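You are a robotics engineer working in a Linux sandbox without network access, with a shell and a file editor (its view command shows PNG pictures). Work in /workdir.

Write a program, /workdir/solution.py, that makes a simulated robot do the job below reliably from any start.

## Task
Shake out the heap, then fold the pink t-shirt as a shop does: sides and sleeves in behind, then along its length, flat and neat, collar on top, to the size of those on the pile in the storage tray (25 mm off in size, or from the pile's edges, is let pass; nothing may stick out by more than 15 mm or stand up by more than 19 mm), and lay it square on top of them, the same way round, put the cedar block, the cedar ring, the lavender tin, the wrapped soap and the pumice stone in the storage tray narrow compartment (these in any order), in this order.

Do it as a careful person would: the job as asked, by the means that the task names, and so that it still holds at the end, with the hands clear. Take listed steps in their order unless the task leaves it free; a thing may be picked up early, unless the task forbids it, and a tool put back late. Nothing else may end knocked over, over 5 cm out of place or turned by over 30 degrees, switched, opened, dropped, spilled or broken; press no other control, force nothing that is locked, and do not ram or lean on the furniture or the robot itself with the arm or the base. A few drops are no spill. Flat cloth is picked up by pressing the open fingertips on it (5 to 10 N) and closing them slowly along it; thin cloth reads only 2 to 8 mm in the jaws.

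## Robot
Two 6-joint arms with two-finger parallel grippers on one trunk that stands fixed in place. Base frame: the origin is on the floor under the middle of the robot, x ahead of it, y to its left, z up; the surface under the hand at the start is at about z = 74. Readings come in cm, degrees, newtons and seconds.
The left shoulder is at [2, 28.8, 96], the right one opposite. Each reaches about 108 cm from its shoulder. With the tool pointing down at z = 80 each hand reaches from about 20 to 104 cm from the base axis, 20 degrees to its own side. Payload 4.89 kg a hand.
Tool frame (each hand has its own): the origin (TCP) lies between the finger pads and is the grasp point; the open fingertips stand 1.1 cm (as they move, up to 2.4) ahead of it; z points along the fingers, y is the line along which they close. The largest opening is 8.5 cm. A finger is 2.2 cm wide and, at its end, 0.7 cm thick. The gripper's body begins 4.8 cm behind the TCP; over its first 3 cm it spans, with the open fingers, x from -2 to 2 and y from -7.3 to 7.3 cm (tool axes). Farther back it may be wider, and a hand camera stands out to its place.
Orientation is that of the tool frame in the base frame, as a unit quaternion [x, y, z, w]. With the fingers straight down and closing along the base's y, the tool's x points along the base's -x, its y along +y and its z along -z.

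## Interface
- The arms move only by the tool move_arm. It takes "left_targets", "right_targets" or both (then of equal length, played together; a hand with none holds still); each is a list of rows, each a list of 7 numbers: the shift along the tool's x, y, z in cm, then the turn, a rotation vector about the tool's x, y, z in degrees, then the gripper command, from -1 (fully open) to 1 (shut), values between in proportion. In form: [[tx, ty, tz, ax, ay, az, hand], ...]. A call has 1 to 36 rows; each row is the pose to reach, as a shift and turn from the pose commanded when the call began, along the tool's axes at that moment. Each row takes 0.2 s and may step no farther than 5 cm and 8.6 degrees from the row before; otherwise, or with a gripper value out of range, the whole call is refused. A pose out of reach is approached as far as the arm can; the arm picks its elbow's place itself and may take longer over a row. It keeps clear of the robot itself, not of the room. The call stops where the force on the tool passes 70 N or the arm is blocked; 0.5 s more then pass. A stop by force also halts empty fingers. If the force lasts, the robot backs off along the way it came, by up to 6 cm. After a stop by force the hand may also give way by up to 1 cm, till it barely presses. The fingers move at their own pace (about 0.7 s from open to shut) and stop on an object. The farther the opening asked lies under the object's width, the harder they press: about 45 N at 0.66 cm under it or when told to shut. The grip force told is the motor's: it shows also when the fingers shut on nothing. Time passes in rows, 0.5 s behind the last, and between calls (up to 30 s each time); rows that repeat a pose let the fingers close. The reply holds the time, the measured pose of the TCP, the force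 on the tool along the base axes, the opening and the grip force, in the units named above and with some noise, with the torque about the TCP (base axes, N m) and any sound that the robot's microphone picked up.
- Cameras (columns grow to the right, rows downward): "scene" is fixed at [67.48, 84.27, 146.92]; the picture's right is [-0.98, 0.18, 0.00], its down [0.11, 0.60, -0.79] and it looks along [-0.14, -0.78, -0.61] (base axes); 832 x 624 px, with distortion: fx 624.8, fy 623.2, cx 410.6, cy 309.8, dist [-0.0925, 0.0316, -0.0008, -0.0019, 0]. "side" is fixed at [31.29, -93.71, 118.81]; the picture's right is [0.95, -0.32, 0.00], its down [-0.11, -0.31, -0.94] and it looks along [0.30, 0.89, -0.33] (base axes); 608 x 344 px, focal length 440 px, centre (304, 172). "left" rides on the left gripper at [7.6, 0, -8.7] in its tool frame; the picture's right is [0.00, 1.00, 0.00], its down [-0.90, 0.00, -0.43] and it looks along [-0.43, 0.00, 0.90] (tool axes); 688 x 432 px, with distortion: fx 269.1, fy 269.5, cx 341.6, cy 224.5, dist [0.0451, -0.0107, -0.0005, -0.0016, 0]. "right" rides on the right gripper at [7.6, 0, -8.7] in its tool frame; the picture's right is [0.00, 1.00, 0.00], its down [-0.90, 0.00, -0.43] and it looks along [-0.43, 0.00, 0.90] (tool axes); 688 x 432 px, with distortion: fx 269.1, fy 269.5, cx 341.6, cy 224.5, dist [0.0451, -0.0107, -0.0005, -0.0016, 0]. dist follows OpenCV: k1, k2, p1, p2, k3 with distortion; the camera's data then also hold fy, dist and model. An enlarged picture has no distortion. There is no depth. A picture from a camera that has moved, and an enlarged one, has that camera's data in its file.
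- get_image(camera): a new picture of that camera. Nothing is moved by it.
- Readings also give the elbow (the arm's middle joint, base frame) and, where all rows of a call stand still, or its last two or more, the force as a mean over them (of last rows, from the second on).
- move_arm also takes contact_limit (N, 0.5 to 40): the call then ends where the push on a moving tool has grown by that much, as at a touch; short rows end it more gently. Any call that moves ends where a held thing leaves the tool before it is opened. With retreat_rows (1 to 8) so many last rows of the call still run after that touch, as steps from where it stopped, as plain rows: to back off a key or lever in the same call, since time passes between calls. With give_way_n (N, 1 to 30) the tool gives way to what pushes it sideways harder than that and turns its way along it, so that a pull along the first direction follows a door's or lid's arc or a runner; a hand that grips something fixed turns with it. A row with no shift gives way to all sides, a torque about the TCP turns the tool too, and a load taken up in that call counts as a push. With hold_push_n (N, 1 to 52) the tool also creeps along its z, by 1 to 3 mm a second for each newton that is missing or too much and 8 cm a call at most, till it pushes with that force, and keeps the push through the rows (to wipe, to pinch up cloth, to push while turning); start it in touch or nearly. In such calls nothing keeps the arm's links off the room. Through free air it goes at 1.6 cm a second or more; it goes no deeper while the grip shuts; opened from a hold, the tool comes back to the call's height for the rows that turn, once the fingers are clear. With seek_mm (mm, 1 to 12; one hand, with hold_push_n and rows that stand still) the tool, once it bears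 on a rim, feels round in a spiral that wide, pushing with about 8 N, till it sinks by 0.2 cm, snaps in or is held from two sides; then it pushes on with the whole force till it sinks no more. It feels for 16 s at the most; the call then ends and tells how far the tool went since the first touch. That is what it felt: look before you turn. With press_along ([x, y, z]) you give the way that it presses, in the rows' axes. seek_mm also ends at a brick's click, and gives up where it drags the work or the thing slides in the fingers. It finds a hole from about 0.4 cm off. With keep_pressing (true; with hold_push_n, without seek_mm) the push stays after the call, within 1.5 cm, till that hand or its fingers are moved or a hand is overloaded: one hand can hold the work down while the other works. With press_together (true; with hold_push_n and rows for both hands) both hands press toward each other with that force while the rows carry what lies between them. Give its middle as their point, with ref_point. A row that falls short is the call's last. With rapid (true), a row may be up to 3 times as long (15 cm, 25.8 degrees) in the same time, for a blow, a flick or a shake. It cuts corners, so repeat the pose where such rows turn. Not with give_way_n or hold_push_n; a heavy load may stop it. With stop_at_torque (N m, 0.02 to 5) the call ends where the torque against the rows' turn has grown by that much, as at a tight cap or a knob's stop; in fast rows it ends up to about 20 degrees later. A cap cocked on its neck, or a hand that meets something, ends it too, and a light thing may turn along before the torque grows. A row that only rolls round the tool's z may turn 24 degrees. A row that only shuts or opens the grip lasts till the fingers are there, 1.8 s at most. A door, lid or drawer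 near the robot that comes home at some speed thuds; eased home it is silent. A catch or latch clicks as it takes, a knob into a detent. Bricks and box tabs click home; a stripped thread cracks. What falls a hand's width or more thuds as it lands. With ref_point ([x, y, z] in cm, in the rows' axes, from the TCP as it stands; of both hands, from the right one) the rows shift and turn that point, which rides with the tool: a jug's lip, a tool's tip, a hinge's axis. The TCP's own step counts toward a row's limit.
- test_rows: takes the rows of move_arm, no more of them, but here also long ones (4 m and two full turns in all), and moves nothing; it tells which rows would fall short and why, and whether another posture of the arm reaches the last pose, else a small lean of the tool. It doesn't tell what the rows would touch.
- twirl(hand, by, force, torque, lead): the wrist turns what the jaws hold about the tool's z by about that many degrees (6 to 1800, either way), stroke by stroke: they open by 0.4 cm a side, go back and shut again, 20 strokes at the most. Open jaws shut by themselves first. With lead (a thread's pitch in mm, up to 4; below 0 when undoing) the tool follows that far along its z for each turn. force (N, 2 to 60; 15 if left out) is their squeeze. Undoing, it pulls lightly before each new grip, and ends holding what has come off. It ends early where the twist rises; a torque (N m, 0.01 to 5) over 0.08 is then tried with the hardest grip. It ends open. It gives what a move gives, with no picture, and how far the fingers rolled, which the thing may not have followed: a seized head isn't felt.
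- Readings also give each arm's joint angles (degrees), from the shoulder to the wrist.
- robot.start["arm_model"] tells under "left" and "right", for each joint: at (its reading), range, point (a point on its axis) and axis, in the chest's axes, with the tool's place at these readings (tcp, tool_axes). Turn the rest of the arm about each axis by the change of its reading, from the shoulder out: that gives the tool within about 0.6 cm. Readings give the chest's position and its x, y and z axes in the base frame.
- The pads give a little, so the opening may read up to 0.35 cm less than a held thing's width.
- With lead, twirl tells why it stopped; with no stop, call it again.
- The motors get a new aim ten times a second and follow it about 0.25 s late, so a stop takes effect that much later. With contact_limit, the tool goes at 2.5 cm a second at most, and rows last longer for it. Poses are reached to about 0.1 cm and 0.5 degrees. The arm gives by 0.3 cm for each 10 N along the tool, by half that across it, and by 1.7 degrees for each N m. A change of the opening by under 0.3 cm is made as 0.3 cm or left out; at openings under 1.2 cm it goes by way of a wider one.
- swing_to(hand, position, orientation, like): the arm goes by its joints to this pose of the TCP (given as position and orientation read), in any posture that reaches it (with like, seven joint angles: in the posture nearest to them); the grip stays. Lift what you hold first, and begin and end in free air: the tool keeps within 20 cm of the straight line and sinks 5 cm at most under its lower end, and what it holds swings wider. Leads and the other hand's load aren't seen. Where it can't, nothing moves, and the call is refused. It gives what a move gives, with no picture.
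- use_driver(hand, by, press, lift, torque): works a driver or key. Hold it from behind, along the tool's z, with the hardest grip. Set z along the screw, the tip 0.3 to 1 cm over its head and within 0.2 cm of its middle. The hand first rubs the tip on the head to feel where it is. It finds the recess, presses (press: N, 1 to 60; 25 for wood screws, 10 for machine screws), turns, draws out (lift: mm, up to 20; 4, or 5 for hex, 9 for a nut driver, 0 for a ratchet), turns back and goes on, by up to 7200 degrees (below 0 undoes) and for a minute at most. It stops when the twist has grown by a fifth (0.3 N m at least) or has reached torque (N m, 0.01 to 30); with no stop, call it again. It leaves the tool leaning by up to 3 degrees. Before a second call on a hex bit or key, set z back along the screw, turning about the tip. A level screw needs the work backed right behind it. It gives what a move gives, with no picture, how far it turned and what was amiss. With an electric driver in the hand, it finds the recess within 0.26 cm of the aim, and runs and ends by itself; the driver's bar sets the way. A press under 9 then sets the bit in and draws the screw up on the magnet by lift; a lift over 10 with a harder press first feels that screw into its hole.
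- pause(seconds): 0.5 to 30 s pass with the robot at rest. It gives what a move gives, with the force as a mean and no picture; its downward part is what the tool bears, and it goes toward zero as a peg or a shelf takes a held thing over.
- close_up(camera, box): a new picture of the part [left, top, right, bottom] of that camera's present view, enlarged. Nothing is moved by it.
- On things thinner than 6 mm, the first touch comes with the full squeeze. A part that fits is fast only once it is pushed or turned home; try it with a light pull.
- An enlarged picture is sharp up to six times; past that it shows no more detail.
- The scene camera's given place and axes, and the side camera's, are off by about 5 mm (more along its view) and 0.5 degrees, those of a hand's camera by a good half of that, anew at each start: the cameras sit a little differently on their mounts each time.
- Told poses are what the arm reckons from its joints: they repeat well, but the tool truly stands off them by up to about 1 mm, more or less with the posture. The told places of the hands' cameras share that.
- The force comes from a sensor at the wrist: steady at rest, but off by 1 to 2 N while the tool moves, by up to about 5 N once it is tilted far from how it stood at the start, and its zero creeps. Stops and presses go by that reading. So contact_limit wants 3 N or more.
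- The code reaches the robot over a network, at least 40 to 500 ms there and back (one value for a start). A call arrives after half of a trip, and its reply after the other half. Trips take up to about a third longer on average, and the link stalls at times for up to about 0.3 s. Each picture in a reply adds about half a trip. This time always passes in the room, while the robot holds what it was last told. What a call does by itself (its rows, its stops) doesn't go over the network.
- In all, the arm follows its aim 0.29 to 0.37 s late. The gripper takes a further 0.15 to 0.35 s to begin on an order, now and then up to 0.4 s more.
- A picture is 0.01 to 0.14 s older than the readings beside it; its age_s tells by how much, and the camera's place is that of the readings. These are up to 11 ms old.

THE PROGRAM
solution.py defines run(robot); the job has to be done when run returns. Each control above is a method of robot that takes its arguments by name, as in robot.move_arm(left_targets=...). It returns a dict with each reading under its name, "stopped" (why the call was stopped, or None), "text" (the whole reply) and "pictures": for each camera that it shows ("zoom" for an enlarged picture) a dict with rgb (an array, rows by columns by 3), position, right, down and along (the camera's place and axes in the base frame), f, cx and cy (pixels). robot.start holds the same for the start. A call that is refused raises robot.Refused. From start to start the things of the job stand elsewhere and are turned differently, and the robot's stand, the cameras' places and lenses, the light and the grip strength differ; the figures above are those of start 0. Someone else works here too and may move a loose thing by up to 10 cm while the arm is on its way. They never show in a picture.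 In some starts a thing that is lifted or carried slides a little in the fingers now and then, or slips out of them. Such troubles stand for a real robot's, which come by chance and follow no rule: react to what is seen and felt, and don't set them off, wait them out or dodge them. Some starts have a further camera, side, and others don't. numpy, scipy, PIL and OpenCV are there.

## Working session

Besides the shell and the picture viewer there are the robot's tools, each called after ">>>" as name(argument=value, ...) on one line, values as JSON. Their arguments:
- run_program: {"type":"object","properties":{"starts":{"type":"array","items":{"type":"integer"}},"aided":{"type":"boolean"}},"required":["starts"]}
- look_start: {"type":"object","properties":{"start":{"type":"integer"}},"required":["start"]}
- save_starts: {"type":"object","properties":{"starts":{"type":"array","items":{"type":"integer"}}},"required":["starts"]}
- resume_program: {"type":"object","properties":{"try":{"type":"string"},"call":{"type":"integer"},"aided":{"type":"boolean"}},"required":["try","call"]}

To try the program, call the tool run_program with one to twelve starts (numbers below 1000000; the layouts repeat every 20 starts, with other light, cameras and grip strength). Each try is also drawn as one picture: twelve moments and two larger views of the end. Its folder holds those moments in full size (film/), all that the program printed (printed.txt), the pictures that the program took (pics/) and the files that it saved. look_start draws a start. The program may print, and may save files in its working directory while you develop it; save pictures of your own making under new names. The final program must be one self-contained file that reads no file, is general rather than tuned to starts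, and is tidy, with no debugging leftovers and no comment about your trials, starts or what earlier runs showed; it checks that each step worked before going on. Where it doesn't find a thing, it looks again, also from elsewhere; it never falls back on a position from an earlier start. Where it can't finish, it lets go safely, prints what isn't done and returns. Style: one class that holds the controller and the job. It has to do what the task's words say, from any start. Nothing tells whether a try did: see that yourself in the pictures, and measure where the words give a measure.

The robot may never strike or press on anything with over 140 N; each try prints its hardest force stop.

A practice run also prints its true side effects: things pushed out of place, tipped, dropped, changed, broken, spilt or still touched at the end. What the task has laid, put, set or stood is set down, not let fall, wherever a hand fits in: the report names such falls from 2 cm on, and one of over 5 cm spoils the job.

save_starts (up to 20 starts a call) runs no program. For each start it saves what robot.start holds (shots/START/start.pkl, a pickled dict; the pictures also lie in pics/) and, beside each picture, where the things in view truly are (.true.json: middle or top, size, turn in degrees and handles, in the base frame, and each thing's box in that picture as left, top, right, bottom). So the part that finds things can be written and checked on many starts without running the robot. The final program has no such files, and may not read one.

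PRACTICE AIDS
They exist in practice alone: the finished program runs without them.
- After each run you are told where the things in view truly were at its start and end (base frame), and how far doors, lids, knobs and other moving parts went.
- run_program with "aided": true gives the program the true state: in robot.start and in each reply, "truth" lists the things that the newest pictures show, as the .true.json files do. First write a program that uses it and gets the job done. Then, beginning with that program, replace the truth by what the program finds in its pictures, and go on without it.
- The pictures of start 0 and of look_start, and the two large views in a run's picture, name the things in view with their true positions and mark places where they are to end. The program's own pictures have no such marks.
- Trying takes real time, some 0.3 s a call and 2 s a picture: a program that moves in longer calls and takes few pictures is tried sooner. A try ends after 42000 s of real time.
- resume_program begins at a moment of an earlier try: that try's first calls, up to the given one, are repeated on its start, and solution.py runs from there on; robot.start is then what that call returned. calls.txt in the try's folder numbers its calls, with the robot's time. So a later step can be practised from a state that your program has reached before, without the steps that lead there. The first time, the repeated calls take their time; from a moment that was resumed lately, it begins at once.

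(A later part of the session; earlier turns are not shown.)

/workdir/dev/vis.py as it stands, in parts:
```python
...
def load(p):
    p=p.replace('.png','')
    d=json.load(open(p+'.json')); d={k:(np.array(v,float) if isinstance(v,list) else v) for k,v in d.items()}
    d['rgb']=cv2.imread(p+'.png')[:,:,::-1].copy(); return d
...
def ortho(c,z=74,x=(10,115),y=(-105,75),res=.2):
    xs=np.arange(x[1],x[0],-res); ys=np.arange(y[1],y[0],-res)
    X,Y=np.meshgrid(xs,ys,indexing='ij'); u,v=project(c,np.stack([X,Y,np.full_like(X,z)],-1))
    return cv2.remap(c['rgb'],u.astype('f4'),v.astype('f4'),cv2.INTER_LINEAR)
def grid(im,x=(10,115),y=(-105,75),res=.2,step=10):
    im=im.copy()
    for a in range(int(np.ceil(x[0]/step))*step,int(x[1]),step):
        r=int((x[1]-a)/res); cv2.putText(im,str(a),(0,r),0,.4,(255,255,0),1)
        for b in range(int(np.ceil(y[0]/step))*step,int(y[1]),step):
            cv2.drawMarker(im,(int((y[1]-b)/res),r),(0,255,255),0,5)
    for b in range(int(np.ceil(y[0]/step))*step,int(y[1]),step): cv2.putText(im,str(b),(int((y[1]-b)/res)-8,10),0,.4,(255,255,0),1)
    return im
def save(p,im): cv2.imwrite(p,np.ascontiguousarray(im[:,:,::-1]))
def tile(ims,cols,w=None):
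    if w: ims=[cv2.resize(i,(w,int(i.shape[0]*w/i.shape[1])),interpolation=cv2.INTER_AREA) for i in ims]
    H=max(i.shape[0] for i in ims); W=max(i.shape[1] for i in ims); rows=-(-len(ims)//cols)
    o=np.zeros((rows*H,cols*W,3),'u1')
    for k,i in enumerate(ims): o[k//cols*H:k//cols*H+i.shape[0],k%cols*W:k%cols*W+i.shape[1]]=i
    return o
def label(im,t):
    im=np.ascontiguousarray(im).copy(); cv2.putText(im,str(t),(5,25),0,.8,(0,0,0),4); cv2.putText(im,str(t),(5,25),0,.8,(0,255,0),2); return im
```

```bash
cd /workdir; ls runs/004_start7 runs/004_start7/pics | tr '\n' ' '; echo; cut -c1-170 runs/004_start7/log.txt
```

```text
runs/004_start7: calls.txt film film.png log.txt pics printed.txt solution.py  runs/004_start7/pics: 000_left.json 000_left.png 000_right.json 000_right.png 000_scene.json 000_scene.png 000_side.json 000_side.png 005_left.json 005_left.png 010_right.json 010_right.png 011_scene.json 011_scene.png 014_right.json 014_right.png 015_scene.json 015_scene.png 020_right.json 020_right.png 021_scene.json 021_scene.png 025_left.json 025_left.png 026_scene.json 026_scene.png 029_left.json 029_left.png 030_scene.json 030_scene.png 035_left.json 035_left.png 036_scene.json 036_scene.png 038_scene.json 038_scene.png 039_left.json 039_left.png 040_right.json 040_right.png 042_scene.json 042_scene.png 044_left.json 044_left.png 045_scene.json 045_scene.png 055_scene.json 055_scene.png 056_left.json 056_left.png 057_right.json 057_right.png 061_left.json 061_left.png 062_right.json 062_right.png 063_scene.json 063_scene.png 064_zoom.json 064_zoom.png 
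0s c0.0 start 7  | l 55.8 5.0 106.5 F 0.0 0.0 0.0 w8.51 | r 56.6 -55.2 105.4 F 0.0 0.0 0.0 w8.51
      T 58.7 -6.0 74.3 , 48.3 -8.6 74.2 , 57.4 5.7 75.2 , 56.2 -12.7 74.1 , 38.4 -3.6 74.4 top 88.4 open 0.12
9s c4.2 tub  | l 60.4 31.9 80.5 F 0.3 0.0 0.2 w0.29 | r 51.3 -31.8 120.0 F 0.1 -0.5 0.2 w8.51
      T 58.7 -6.0 74.3 , 48.3 -8.6 74.2 , 57.4 5.7 75.2 , 56.2 -12.7 74.1 , 38.4 -3.6 74.4 top 88.4 open 0.12
46s c10.8 tub away  | l 79.8 22.9 99.9 F 0.4 0.4 -0.2 w4.0 | r 51.3 -31.8 120.0 F -0.1 -0.4 1.0 w8.51
      T 58.7 -6.0 74.3 , 48.3 -8.6 74.2 , 57.4 5.8 75.1 , 56.2 -12.7 74.1 , 38.4 -3.6 74.4 top 88.4 open 0.12
{'name': 'clothes tub', 'centre': [91.3, 22.9, 78.5], 'size': [23.2, 29.0, 9.0], 'yaw': 0.0, 'tilt': 0, 'foot_top_z': [74.0, 83.0]}
57s c14.3 over heap  | l 49.2 -6.7 120.0 F 0.0 -0.2 -0.3 w8.51 | r 48.9 -36.6 122.7 F 0.7 0.5 -0.4 w8.51
      T 58.7 -6.0 74.3 , 48.3 -8.6 74.2 , 57.4 5.8 75.1 , 56.2 -12.7 74.1 , 38.4 -3.6 74.4 top 88.4 open 0.12
197s c18.9 top pinch  | l 49.3 -6.7 86.0 F -0.2 0.2 0.3 w0.43 | r 48.9 -36.6 122.7 F 0.6 0.3 -0.5 w8.51
      T 58.7 -6.0 74.3 , 48.3 -8.6 74.2 , 57.3 5.8 75.1 , 56.2 -12.7 74.1 , 38.4 -3.6 74.4 top 87.6 open 0.12
413s c24.3 hang  | l 44.6 0.1 166.0 F 6.3 -0.4 -0.5 w0.4 | r 48.9 -36.6 122.7 F 0.7 -0.1 -0.3 w8.51
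      T 56.9 -5.0 141.8 , 55.7 3.6 135.8 , 42.4 -0.9 121.8 , 51.3 -7.8 131.2 , 45.5 -2.7 130.9 top 168.9 open 0.09
low 122.00000000000071 844
639s c30.9 drag  | l 45.3 31.9 93.0 F -0.6 -0.4 -0.8 w0.4 | r 46.9 -8.0 112.0 F 0.1 0.1 0.4 w8.51
      T 53.9 17.6 74.6 , 45.7 17.7 74.2 , 36.8 -3.2 74.1 , 51.1 1.8 74.1 , 42.9 3.5 75.2 top 94.4 open 0.2
tip [35.25       -3.66666667 74.3       ] [-2.95995684e-01 -9.55189277e-01 -1.92089616e-13]
786s c34.4 down  | l 45.3 31.9 93.0 F -0.3 -0.4 -1.0 w0.4 | r 36.1 -0.9 76.4 F 0.0 -0.1 0.9 w6.05
      T 53.9 17.6 74.6 , 45.7 17.7 74.2 , 36.7 -3.1 74.1 , 51.1 1.8 74.1 , 42.8 3.5 75.2 top 94.5 open 0.2
1055s c41.4 pinch w6 n1 push7  | l 45.3 31.9 93.0 F -0.5 -0.5 -0.9 w0.4 | r 36.2 -0.9 76.6 F 0.6 0.4 7.7 w0.56
      T 53.9 17.6 74.6 , 45.7 17.7 74.2 , 35.8 -2.2 75.9 , 51.0 1.8 74.1 , 42.4 3.5 75.3 top 94.5 open 0.19

1097s c42.7 raised  | l 45.3 31.9 93.0 F -0.2 -0.3 -0.8 w0.4 | r 36.1 -1.0 86.3 F -0.2 0.7 -1.0 w0.56
      T 54.0 17.6 74.5 , 45.7 17.7 74.2 , 35.8 -2.3 85.6 , 50.1 1.3 74.4 , 41.5 2.7 79.5 top 94.5 open 0.19
1377s c51.8 hang  | l 48.8 36.6 122.6 F 2.7 0.8 -1.5 w8.51 | r 45.2 -0.2 166.0 F -0.8 -0.5 -2.3 w0.52
      T 39.4 -1.2 92.8 , 51.2 3.7 115.1 , 45.6 0.0 164.7 , 52.1 -0.5 101.5 , 40.8 -1.4 135.2 top 168.0 open 0.08
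low 94.40000000000032 3712
1618s c57.0 drag  | l 46.9 8.0 112.0 F -0.1 0.0 -0.3 w8.51 | r 45.0 -31.9 122.1 F -1.0 1.3 -1.1 w0.52
      T 41.3 0.2 74.2 , 51.2 -18.9 76.0 , 44.5 -31.9 120.8 , 51.9 -11.1 74.1 , 42.9 -35.6 87.7 top 122.3 open 0.2
tip [40.58823529  1.61764706 74.3       ] [-1.49548754e-01  9.88754353e-01 -2.32283447e-13]
1785s c60.8 down  | l 40.9 -1.3 76.4 F 0.5 -0.4 0.4 w5.96 | r 45.1 -31.9 122.2 F -0.6 1.3 -1.3 w0.52
      T 41.3 -0.1 74.1 , 51.2 -18.9 76.1 , 44.5 -31.9 120.9 , 51.9 -11.1 74.1 , 42.4 -35.0 87.8 top 122.3 open 0.2
2099s c67.7 pinch w6 n1 push7  | l 41.1 -1.3 76.6 F 1.7 0.4 8.5 w0.79 | r 45.1 -31.9 122.2 F -1.1 1.0 -1.1 w0.52
      T 40.8 1.4 74.3 , 51.2 -18.9 76.1 , 44.5 -31.9 120.9 , 51.9 -11.1 74.1 , 42.3 -35.0 87.8 top 122.3 open 0.19

2169s c69.1 raised  | l 40.9 -1.3 86.3 F -0.1 0.1 -0.8 w0.79 | r 45.1 -31.9 122.2 F -1.2 1.3 -1.3 w0.52
      T 40.7 1.4 83.9 , 51.7 -18.9 76.2 , 44.5 -31.9 120.9 , 51.9 -11.1 74.1 , 42.3 -35.0 87.8 top 122.3 open 0.19
2375s c73.0 both  | l 48.1 37.0 139.9 F 2.4 -4.3 1.4 w0.85 | r 48.0 -30.9 139.9 F -0.1 2.1 -1.1 w0.56
      T 48.1 37.4 136.2 , 52.4 14.3 112.4 , 47.5 -30.9 138.6 , 55.0 21.4 99.2 , 51.7 -13.4 109.7 top 142.0 open 0.12
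2583s c77.1 lay diagonal  | l 33.1 36.0 100.0 F 0.7 -1.7 -0.1 w0.85 | r 33.0 -29.9 100.0 F 0.1 1.4 -0.2 w0.56
      T 31.2 35.8 96.8 , 41.5 14.9 74.2 , 31.8 -29.9 99.2 , 52.8 21.4 74.1 , 46.1 -13.6 74.2 top 100.4 open 0.27
{'left': np.int64(0), 'right': np.int64(2)}
2775s c81.4 look S  | l 52.9 21.5 120.1 F -0.2 0.2 -0.7 w8.51 | r 33.0 -30.0 100.0 F 0.4 0.6 -0.5 w0.52
      T 32.9 36.6 74.2 , 40.2 8.4 74.2 , 31.9 -30.0 99.2 , 51.1 17.2 74.1 , 49.5 -18.5 74.3 top 99.8 open 0.33
2862s c84.7 down  | l 48.7 15.6 76.3 F 0.1 -0.1 0.6 w5.99 | r 33.0 -30.0 100.0 F 0.5 0.8 -0.4 w0.52
      T 32.9 36.6 74.2 , 40.2 8.4 74.2 , 31.9 -29.9 99.2 , 51.0 17.2 74.1 , 49.5 -18.5 74.4 top 99.8 open 0.33
3070s c91.7 pinch w6 n1 push7  | l 48.8 15.6 76.7 F 1.3 0.0 7.6 w0.59 | r 33.0 -30.0 100.0 F 0.4 1.1 -0.5 w0.52
      T 32.9 36.6 74.2 , 40.2 8.4 74.2 , 31.9 -29.9 99.2 , 51.2 17.3 74.5 , 50.4 -17.4 74.5 top 99.8 open 0.33

3122s c93.2 raised  | l 48.8 15.7 91.4 F 0.3 -0.3 -0.7 w0.49 | r 33.0 -30.0 100.0 F 0.4 0.9 -0.4 w0.52
      T 32.9 36.7 74.2 , 41.8 8.4 74.2 , 31.9 -29.9 99.2 , 51.5 17.3 89.0 , 50.7 -13.3 75.2 top 99.8 open 0.31
3249s c96.9 both  | l 47.9 31.1 149.9 F 3.2 -2.5 1.1 w0.49 | r 48.0 -25.0 150.0 F -0.9 0.4 -1.0 w0.52
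      T 48.8 30.1 98.8 , 52.0 -15.6 97.8 , 47.5 -25.1 148.7 , 51.9 31.3 150.5 , 56.2 3.4 132.4 top 151.8 open 0.18
3287s c97.8 stretch 29  | l 47.9 32.0 150.1 F 3.0 -2.6 1.3 w0.49 | r 48.0 -26.0 150.0 F -0.8 0.9 -0.4 w0.52
      T 46.8 30.0 99.1 , 51.1 -15.6 98.2 , 47.5 -26.0 148.7 , 51.9 32.2 150.6 , 54.3 3.3 132.7 top 151.9 open 0.14
3319s c98.8 stretch 30  | l 48.0 33.0 150.0 F 3.0 -2.9 1.9 w0.49 | r 48.0 -27.0 150.0 F -0.8 1.5 -1.3 w0.56
      T 48.0 29.7 99.3 , 50.9 -15.7 98.6 , 47.5 -27.0 148.6 , 52.0 33.3 150.5 , 53.0 3.3 133.6 top 151.8 open 0.12
3349s c99.7 stretch 31  | l 48.0 34.0 150.0 F 2.9 -4.0 1.5 w0.49 | r 48.0 -28.0 150.1 F -1.0 2.9 -0.7 w0.56
      T 47.7 29.3 99.8 , 50.5 -15.9 99.5 , 47.5 -28.1 148.7 , 52.0 34.4 150.5 , 52.5 3.4 135.0 top 151.8 open 0.11
3503s c105.2 lay  | l 30.9 33.2 80.0 F 0.5 -0.5 -0.1 w0.49 | r 31.1 -26.8 80.0 F 0.7 1.1 0.4 w0.56
      T 66.2 30.9 74.2 , 74.2 -12.4 74.1 , 29.9 -26.9 79.3 , 34.0 33.8 77.5 , 43.7 4.5 74.6 top 80.0 open 0.64
3551s c109.5 look  | l 48.0 25.0 124.9 F 0.9 0.2 0.1 w8.51 | r 47.9 -19.0 125.0 F 0.0 0.2 0.2 w8.51
      T 66.2 30.9 74.2 , 74.2 -12.4 74.1 , 29.4 -27.4 76.2 , 31.8 35.9 76.3 , 43.7 4.4 74.6 top 77.9 open 0.66
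```

```bash
cd /workdir/dev; python3 -c "
from vis import *
import glob
ims=[]
for s in (7,10,15):
    fs=sorted(glob.glob(f'../runs/004_start{s}/pics/*_scene.png'))[1:]
    ims+=[label(load(f)['rgb'],str(s)+' '+f[-13:-10]) for f in (fs[2],fs[4],fs[6],fs[8],fs[9],fs[10])]
save('o.png',tile(ims,6,330))
ims=[]
for s in (7,10,15):
    for cam in ('left','zoom'):
        f=sorted(glob.glob(f'../runs/004_start{s}/pics/*_{cam}.png'))[-1]
        ims.append(grid(ortho(load(f),x=(20,95),y=(-35,70),res=.15),x=(20,95),y=(-35,70),res=.15) if cam=='left' else load(f)['rgb'])
save('o2.png',tile(ims,2))
"
```

```text
(no output)
```

View /workdir/dev/o.png

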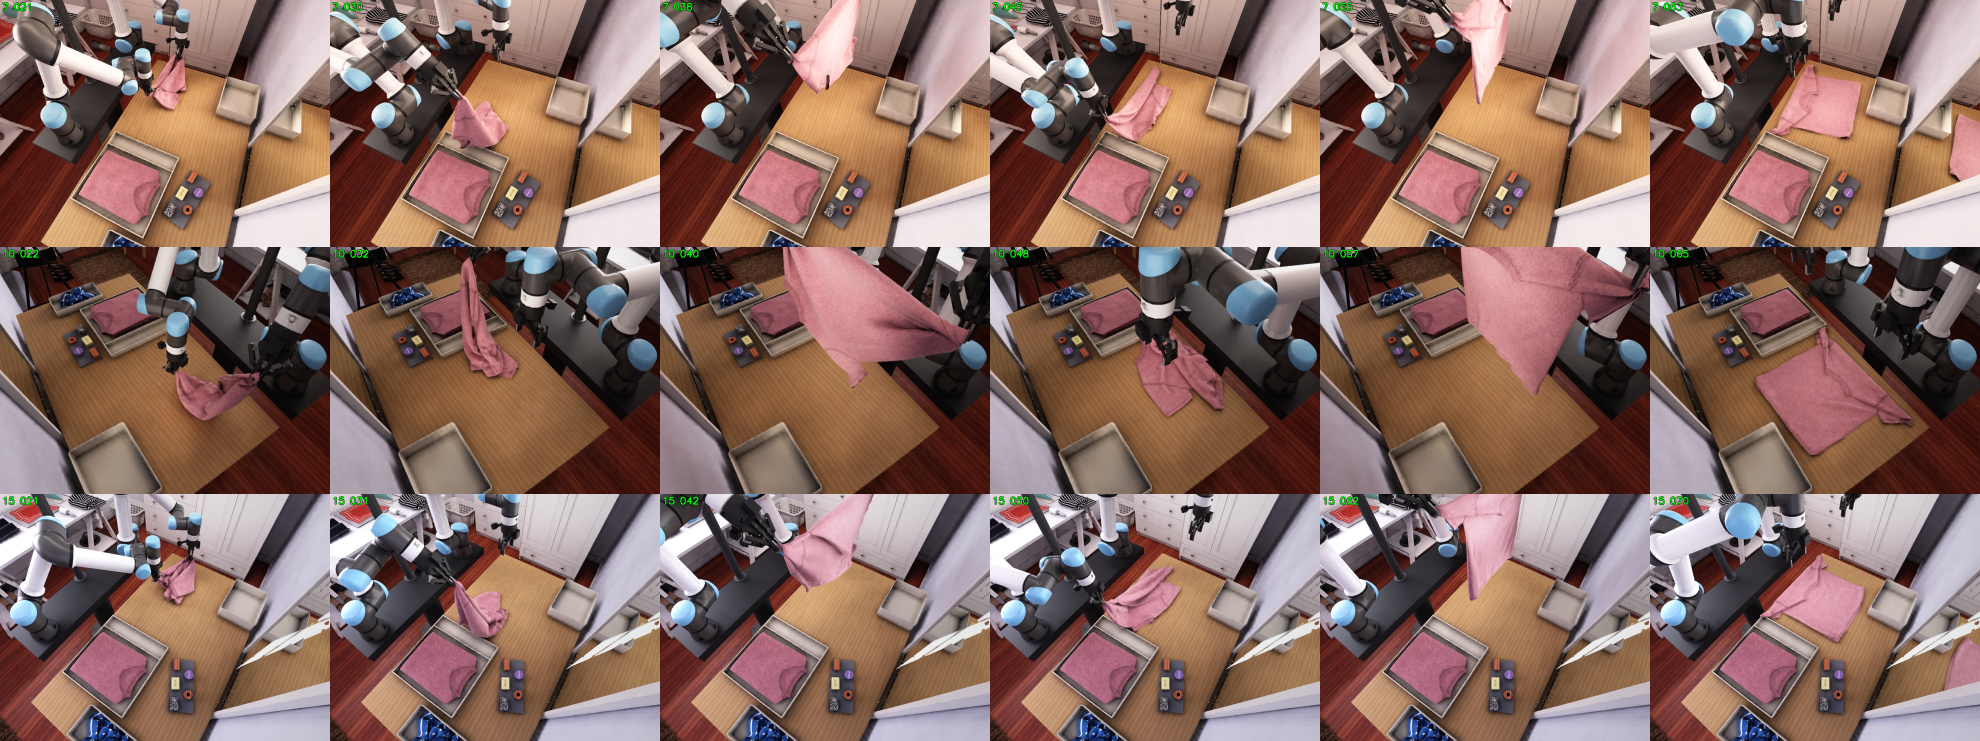

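View /workdir/dev/o2.png

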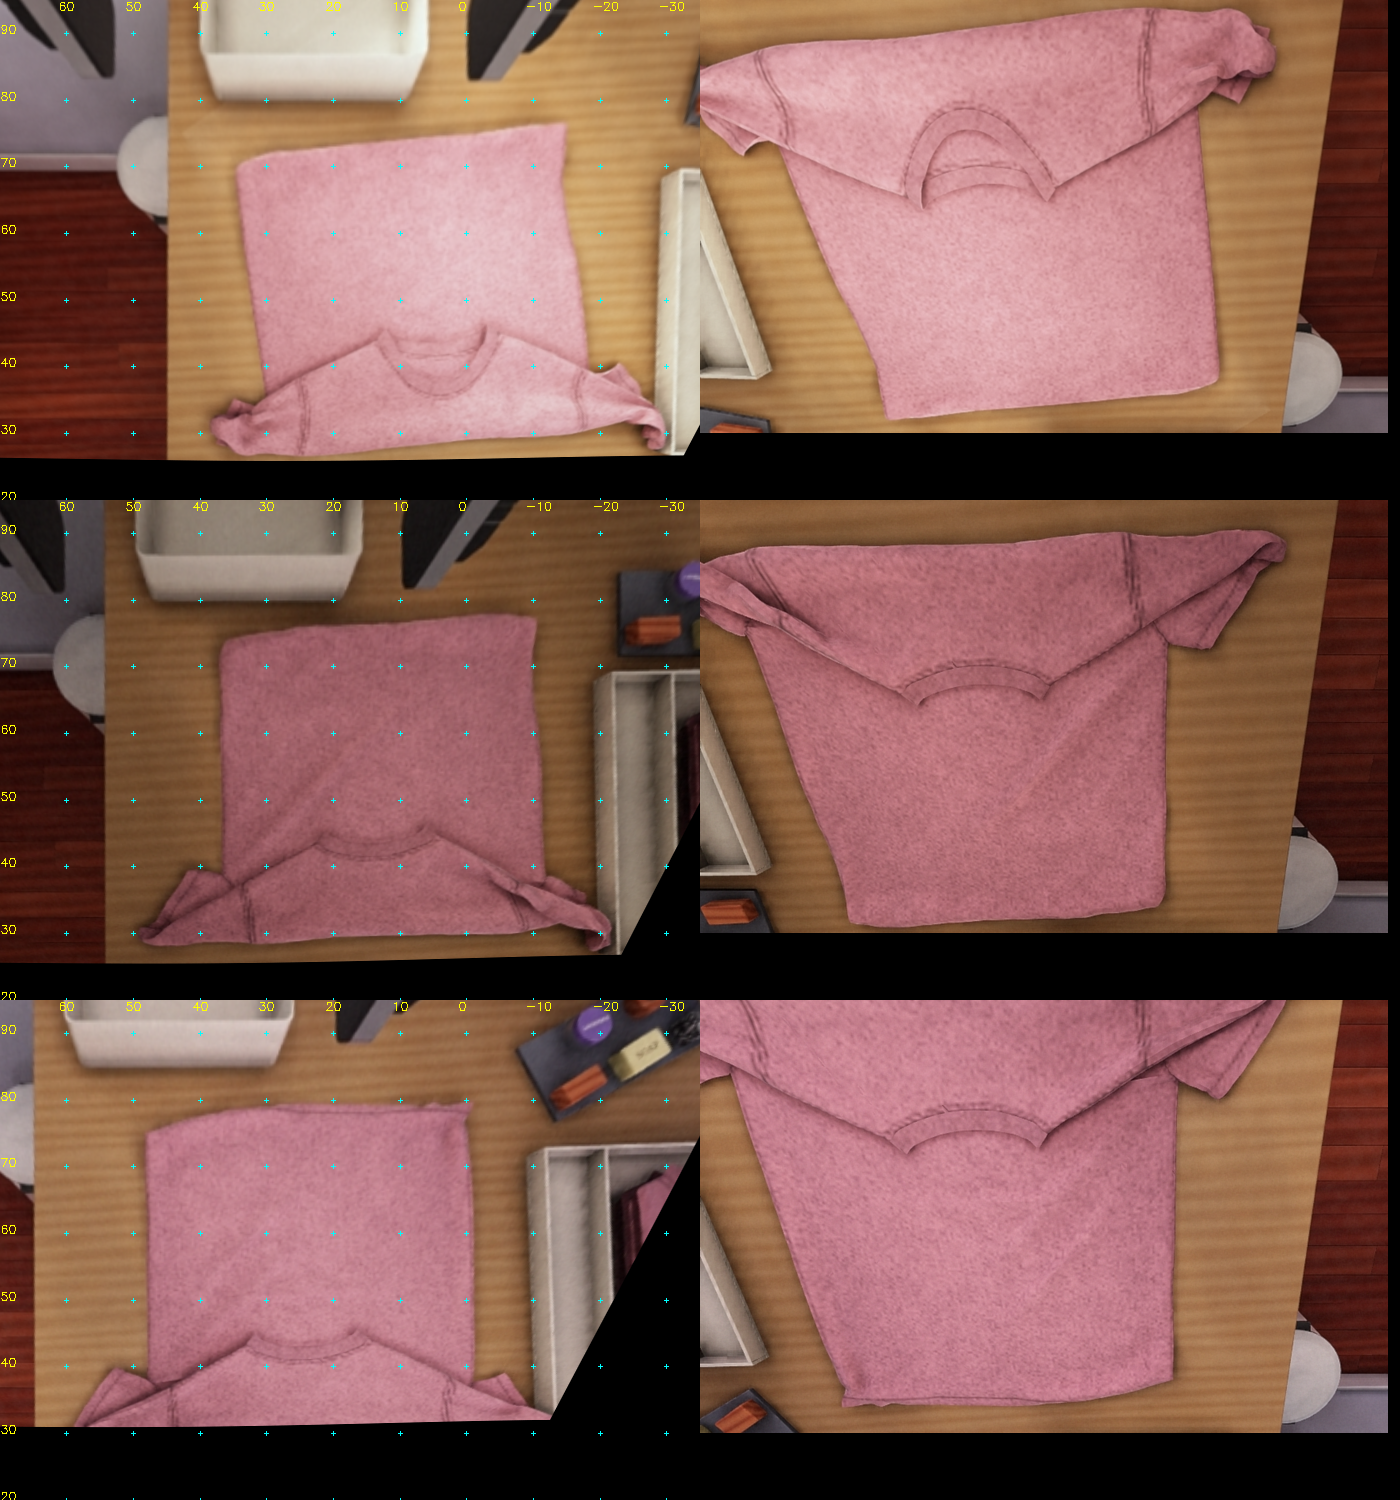

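```bash
cd /workdir
for s in 0 3 10 15 8; do echo == $s; grep -B2 -E "pinch|tub " runs/004_start$s/log.txt | grep -E "down|pinch|tub " | awk '{printf "%s %s %s %s %s %s; ", $1,$2,$3,$4,$5,$6}'; echo; tail -2 runs/004_start$s/log.txt | head -1 | cut -c1-30; grep -A1 -E "hang|both|raised" runs/004_start$s/log.txt | grep -v "^--" | sed -E 's/F [-0-9. ]+ w/w/g' | cut -c1-130; done; sed -n 1,30p runs/004_start7/calls.txt | tr '\n' ';'
```

```text
== 0
10s c4.6 tub | l 59.1; 34s c11.0 tub away | l; 214s c19.7 top pinch | l; 834s c35.4 down | l 45.4; 1071s c41.6 pinch w8.5 n8 push7; 1968s c62.3 down | l 44.0; 2287s c68.5 pinch w8.5 n8 push7; 3070s c87.1 down | l 41.9; 3328s c92.9 pinch w8.5 n8 push7; 
3827s c107.7 look  | l 48.0 35
432s c25.1 hang  | l 45.0 9.8 166.1 w0.4 | r 48.8 -26.6 122.7 w8.52
      T 43.5 7.4 136.5 , 45.4 3.7 137.4 , 59.1 5.3 130.6 , 48.9 17.8 127.5 , 52.6 9.9 133.2 top 169.2 open 0.09
1121s c43.0 raised  | l 45.4 41.7 88.1 w0.36 | r 55.6 10.6 86.2 w0.44
      T 35.5 18.6 74.2 , 39.2 14.5 74.2 , 56.4 9.3 84.3 , 43.8 18.1 74.1 , 49.4 14.1 74.5 top 89.3 open 0.18
1523s c53.2 hang  | l 48.8 46.5 122.6 w8.52 | r 44.9 9.9 166.1 w0.4
      T 43.9 13.9 89.5 , 41.6 3.9 113.2 , 46.7 11.3 167.6 , 51.8 5.5 98.8 , 50.4 18.1 133.0 top 168.5 open 0.07
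2366s c69.9 raised  | l 44.1 12.1 86.2 w0.48 | r 45.1 -22.1 125.5 w0.4
      T 42.0 13.9 84.6 , 40.2 -15.4 74.9 , 47.6 -21.5 125.4 , 47.5 -7.3 75.0 , 53.1 -15.5 92.9 top 127.7 open 0.15
2612s c74.0 both  | l 48.1 46.9 140.0 w0.48 | r 48.0 -21.0 140.0 w0.4
      T 48.5 44.7 136.9 , 49.2 22.9 111.9 , 50.5 -20.6 139.8 , 51.0 31.7 99.8 , 48.9 -3.3 110.2 top 143.5 open 0.11
3394s c94.5 raised  | l 41.9 21.0 91.7 w0.64 | r 33.2 -21.1 100.0 w0.4
      T 52.4 28.4 74.2 , 36.5 14.3 74.2 , 35.1 -20.6 98.3 , 44.2 22.8 90.3 , 43.7 -5.8 74.9 top 101.4 open 0.24
3517s c98.1 both  | l 48.1 41.0 150.0 w0.64 | r 48.0 -14.7 150.0 w0.4
      T 57.2 47.6 129.4 , 45.4 24.4 117.2 , 50.5 -14.0 149.7 , 51.3 41.8 151.0 , 51.1 13.2 132.6 top 153.0 open 0.16
== 3
9s c4.3 tub | l 64.6; 29s c11.3 tub away | l; 77s c18.2 down | l 47.5; 552s c27.9 pinch w6 n8 push7; 1096s c42.6 down | l 50.1; 1277s c48.3 pinch w6 n8 push7; 2256s c70.6 down | l 44.9; 2811s c80.9 pinch w6 n8 push7; 3423s c98.9 down | l 38.0; 3575s c103.9 pinch w6 n8 push7; 
4194s c121.8 look  | l 53.2 40
787s c33.6 hang  | l 50.4 15.0 165.8 w0.72 | r 53.8 -21.6 122.7 w8.53
      T 57.0 21.0 96.0 , 53.2 11.6 117.3 , 51.3 15.7 163.8 , 50.3 10.4 106.1 , 48.1 21.8 140.8 top 168.2 open 0.07
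1342s c49.7 raised  | l 50.2 46.9 116.1 w0.68 | r 64.9 16.2 86.4 w0.48
      T 64.8 18.1 76.8 , 53.9 30.1 76.0 , 48.7 47.3 114.4 , 49.2 18.6 74.1 , 50.5 49.7 86.8 top 117.0 open 0.18
1787s c59.9 hang  | l 53.8 51.6 122.6 w8.48 | r 49.8 15.0 166.1 w0.44
      T 55.2 22.0 159.9 , 55.7 16.1 120.6 , 44.7 15.9 96.5 , 55.1 19.5 125.2 , 49.5 19.4 109.1 top 168.7 open 0.07
2856s c82.2 raised  | l 45.0 12.2 86.3 w0.72 | r 50.0 -17.0 118.4 w0.44
      T 53.3 -15.5 108.4 , 49.6 -10.5 75.6 , 45.0 13.2 83.7 , 51.0 -13.5 77.7 , 45.3 5.3 83.1 top 119.3 open 0.13
3014s c87.1 both  | l 53.1 51.8 140.2 w0.8 | r 53.0 -15.9 140.0 w0.52
      T 58.1 -13.5 131.0 , 56.6 14.7 109.1 , 54.3 52.4 137.7 , 52.9 -1.7 102.8 , 56.0 33.1 113.4 top 141.5 open 0.12
3654s c105.4 raised  | l 38.1 51.4 99.9 w0.68 | r 43.1 7.8 91.5 w0.4
      T 48.7 8.0 77.7 , 49.5 20.1 80.1 , 38.0 51.3 97.1 , 44.7 6.5 90.5 , 49.1 36.9 74.5 top 100.3 open 0.2
3772s c109.0 both  | l 53.0 46.0 150.1 w0.68 | r 53.2 -10.2 149.9 w0.4
      T 60.0 -3.8 137.9 , 58.5 1.5 136.8 , 54.3 46.4 147.7 , 55.2 -9.4 150.6 , 57.8 19.9 130.5 top 151.5 open 0.17
== 10
14s c4.6 tub | l 76.9; 34s c11.6 tub away | l; 90s c19.2 down | l 54.5; 328s c23.5 pinch w8.5 n1 push7; 1065s c41.0 down | l 45.1; 1379s c48.7 pinch w8.5 n1 push7; 2589s c72.3 down | l 44.6; 2841s c77.2 pinch w8.5 n1 push7; 3648s c101.2 down | l 56.0; 3829s c106.3 pinch w8.5 n1 push7; 
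4543s c124.8 look  | l 48.1 35
602s c29.6 hang  | l 45.1 9.7 165.8 w0.77 | r 48.8 -26.6 122.7 w8.52
      T 40.4 16.4 95.3 , 50.7 8.4 117.4 , 44.9 8.6 169.3 , 48.1 6.5 101.8 , 45.7 -0.1 135.9 top 169.9 open 0.08
1489s c50.2 raised  | l 45.1 42.1 116.7 w0.77 | r 50.1 11.2 86.3 w0.53
      T 42.7 16.9 74.1 , 50.7 24.1 77.5 , 48.0 41.8 118.5 , 50.2 9.6 85.3 , 38.0 27.8 89.8 top 119.2 open 0.15
2004s c60.8 hang  | l 48.8 46.6 122.5 w8.52 | r 44.7 10.0 166.0 w0.48
      T 40.7 7.5 119.2 , 43.1 7.7 95.3 , 48.9 11.3 104.7 , 45.4 10.7 164.5 , 45.9 17.6 136.8 top 169.0 open 0.08
2900s c78.6 raised  | l 44.6 6.7 86.9 w0.68 | r 45.0 -21.9 119.7 w0.48
      T 37.2 -5.0 78.1 , 45.0 9.3 84.5 , 47.0 4.2 80.2 , 44.5 -21.9 118.0 , 51.1 -11.4 89.3 top 121.3 open 0.12
3089s c84.3 both  | l 48.0 46.9 140.1 w0.48 | r 48.0 -20.9 140.0 w0.53
      T 45.9 28.4 125.2 , 47.8 46.6 137.1 , 50.7 23.2 92.9 , 47.9 -20.8 138.2 , 50.0 -9.5 111.5 top 141.9 open 0.14
3897s c108.0 raised  | l 56.0 21.9 91.3 w0.41 | r 33.0 -20.1 100.0 w0.48
      T 28.7 14.1 74.6 , 42.7 37.9 74.2 , 58.2 23.4 90.7 , 31.9 -20.3 98.7 , 52.7 -6.0 75.8 top 101.0 open 0.33
4070s c111.6 both  | l 48.1 41.3 150.0 w0.44 | r 48.1 -14.7 149.9 w0.48
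      T 51.0 -10.3 99.5 , 46.8 34.8 95.0 , 50.3 41.9 151.4 , 48.0 -14.7 148.2 , 56.4 13.4 134.0 top 151.9 open 0.16
== 15
9s c4.7 tub | l 62.1; 30s c11.2 tub away | l; 213s c20.4 top pinch | l; 923s c38.4 down | l 49.9; 1245s c47.7 pinch w6 n4 push10; 2242s c71.0 down | l 48.8; 2491s c76.1 pinch w6 n4 push10; 3237s c99.6 down | l 58.1; 3421s c105.0 pinch w6 n4 push10; 
3988s c127.4 look  | l 52.9 45
433s c25.9 hang  | l 49.9 20.1 166.1 w0.43 | r 53.9 -16.6 122.6 w8.53
      T 48.8 17.6 136.5 , 55.3 12.6 136.3 , 60.7 25.7 127.5 , 50.8 27.8 127.1 , 56.7 22.0 131.6 top 168.5 open 0.09
1306s c49.3 raised  | l 49.8 51.8 89.0 w0.4 | r 39.8 23.3 86.0 w0.61
      T 45.0 27.2 83.2 , 55.6 23.6 78.9 , 54.5 29.6 74.1 , 39.8 22.9 84.6 , 51.2 25.1 74.5 top 88.9 open 0.19
1826s c60.1 hang  | l 53.8 56.6 122.6 w8.5 | r 50.2 19.9 166.1 w0.61
      T 47.7 23.6 117.2 , 49.9 21.0 93.6 , 62.3 23.4 101.4 , 51.2 20.7 165.7 , 51.6 18.4 133.9 top 168.2 open 0.09
2563s c77.6 raised  | l 48.9 23.2 86.2 w0.43 | r 49.7 -11.9 121.3 w0.61
      T 47.1 8.7 76.1 , 49.3 25.4 84.7 , 61.5 14.1 74.1 , 50.3 -11.8 120.1 , 52.4 -11.1 86.2 top 122.0 open 0.22
2801s c83.1 both  | l 53.0 56.9 140.0 w0.4 | r 53.1 -10.9 139.9 w0.61
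      T 60.1 30.4 106.7 , 52.5 56.6 137.4 , 55.5 36.5 92.2 , 53.7 -10.8 138.8 , 53.3 1.7 107.1 top 140.6 open 0.14
3471s c106.7 raised  | l 58.1 35.2 91.2 w0.4 | r 38.0 -12.0 100.0 w0.61
      T 53.0 27.7 85.3 , 48.7 52.1 74.3 , 60.0 36.1 89.2 , 37.9 -12.1 98.7 , 57.4 6.2 74.8 top 100.1 open 0.34
3570s c110.4 both  | l 52.7 51.1 149.9 w0.4 | r 52.8 -4.9 150.0 w0.61
      T 56.2 -1.2 97.6 , 48.3 44.8 94.9 , 55.3 52.4 150.1 , 53.5 -4.7 148.9 , 60.3 24.4 130.3 top 150.9 open 0.16
== 8
11s c4.7 tub | l 74.1; 27s c10.8 tub away | l; 77s c18.4 down | l 58.4; 571s c28.5 pinch w8.5 n4 push10; 1248s c45.5 down | l 50.2; 1647s c52.0 pinch w8.5 n4 push10; 2808s c75.2 down | l 57.7; 3116s c85.2 pinch w8.5 n4 push10; 3878s c106.2 down | l 38.1; 4286s c115.8 pinch w8.5 n4 push10; 
5044s c133.9 look  | l 53.0 30
877s c34.6 hang  | l 49.8 4.9 165.6 w0.8 | r 53.8 -31.6 122.6 w8.51
      T 45.2 4.5 97.7 , 55.8 -1.5 119.5 , 49.8 2.2 169.0 , 52.2 -0.9 104.4 , 45.3 -2.4 138.1 top 171.0 open 0.07
1747s c53.6 raised  | l 50.2 37.0 117.0 w0.76 | r 45.8 7.1 86.2 w0.49
      T 45.4 4.9 84.5 , 52.3 17.8 80.1 , 54.1 35.2 118.1 , 46.2 8.5 83.5 , 42.6 25.2 91.4 top 119.3 open 0.14
2238s c63.7 hang  | l 53.8 41.6 122.6 w8.51 | r 50.2 4.9 166.1 w0.49
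      T 51.4 5.6 163.7 , 56.9 6.1 151.5 , 54.3 20.5 106.1 , 52.4 6.3 167.2 , 45.6 7.7 139.1 top 169.8 open 0.08
3167s c86.7 raised  | l 57.8 14.2 86.2 w0.65 | r 50.2 -27.0 108.9 w0.46
      T 48.6 -27.2 106.7 , 56.2 -21.7 89.5 , 56.5 16.3 85.4 , 52.2 -26.9 106.8 , 46.1 -12.7 80.4 top 110.0 open 0.19
3387s c91.5 both  | l 53.2 41.8 140.2 w0.76 | r 53.0 -25.8 140.0 w0.53
      T 52.7 -25.8 137.4 , 57.1 -4.9 133.6 , 52.7 40.5 138.1 , 55.9 -25.6 138.9 , 52.5 8.8 133.1 top 143.0 open 0.15
4345s c117.5 raised  | l 38.1 41.2 99.8 w0.61 | r 45.0 3.7 91.5 w0.68
      T 47.4 -10.2 74.2 , 44.2 6.9 84.4 , 36.8 39.6 98.5 , 48.7 3.3 91.3 , 34.1 23.9 75.4 top 101.6 open 0.2
4526s c121.4 both  | l 53.0 35.9 150.1 w0.65 | r 53.2 -19.8 150.0 w0.68
      T 53.2 -25.9 118.4 , 64.0 13.4 111.0 , 52.4 34.8 148.0 , 56.0 -20.0 152.4 , 50.8 7.4 134.8 top 153.6 open 0.18
1 4.2 s move_arm;2 10.8 s move_arm;3 14.3 s move_arm;4 14.4 s get_image;5 18.9 s move_arm;6 24.3 s move_arm;7 24.3 s get_image;8 24.4 s get_image;9 30.9 s move_arm;10 30.9 s get_image;11 31.0 s get_image;12 34.4 s move_arm;13 41.4 s move_arm;14 42.7 s move_arm;15 42.8 s get_image;16 42.9 s get_image;17 47.5 s move_arm;18 51.8 s move_arm;19 51.9 s get_image;20 52.0 s get_image;21 57.0 s move_arm;22 57.1 s get_image;23 57.2 s get_image;24 60.8 s move_arm;25 67.7 s move_arm;26 69.1 s move_arm;27 69.1 s get_image;28 69.2 s get_image;29 73.0 s move_arm;30 73.1 s get_image;
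```

```bash
cd /workdir
cd dev; python3 -c "
from vis import *
import glob
ims=[];im2=[]
for s in (7,10,15,0,3):
    L=sorted(glob.glob(f'../runs/004_start{s}/pics/*.png'))
    sc=[i for i,f in enumerate(L) if 'scene' in f]
    f=L[sc[8]-1]; ims.append(label(grid(ortho(load(f),x=(15,85),y=(-35,65),res=.2),x=(15,85),y=(-35,65),res=.2),str(s)+f[-14:-4]))
    ims.append(grid(ortho(load(L[sc[7]]),x=(15,85),y=(-35,65),res=.2),x=(15,85),y=(-35,65),res=.2))
    if s in(7,10,15): im2+=[label(load(L[sc[k]-1])['rgb'],s) for k in (1,3,4)]+[load(L[sc[6]+2])['rgb']]
save('o.png',tile(ims,4)); save('o2.png',tile(im2,4,480))
"
```

```text
(no output)
```

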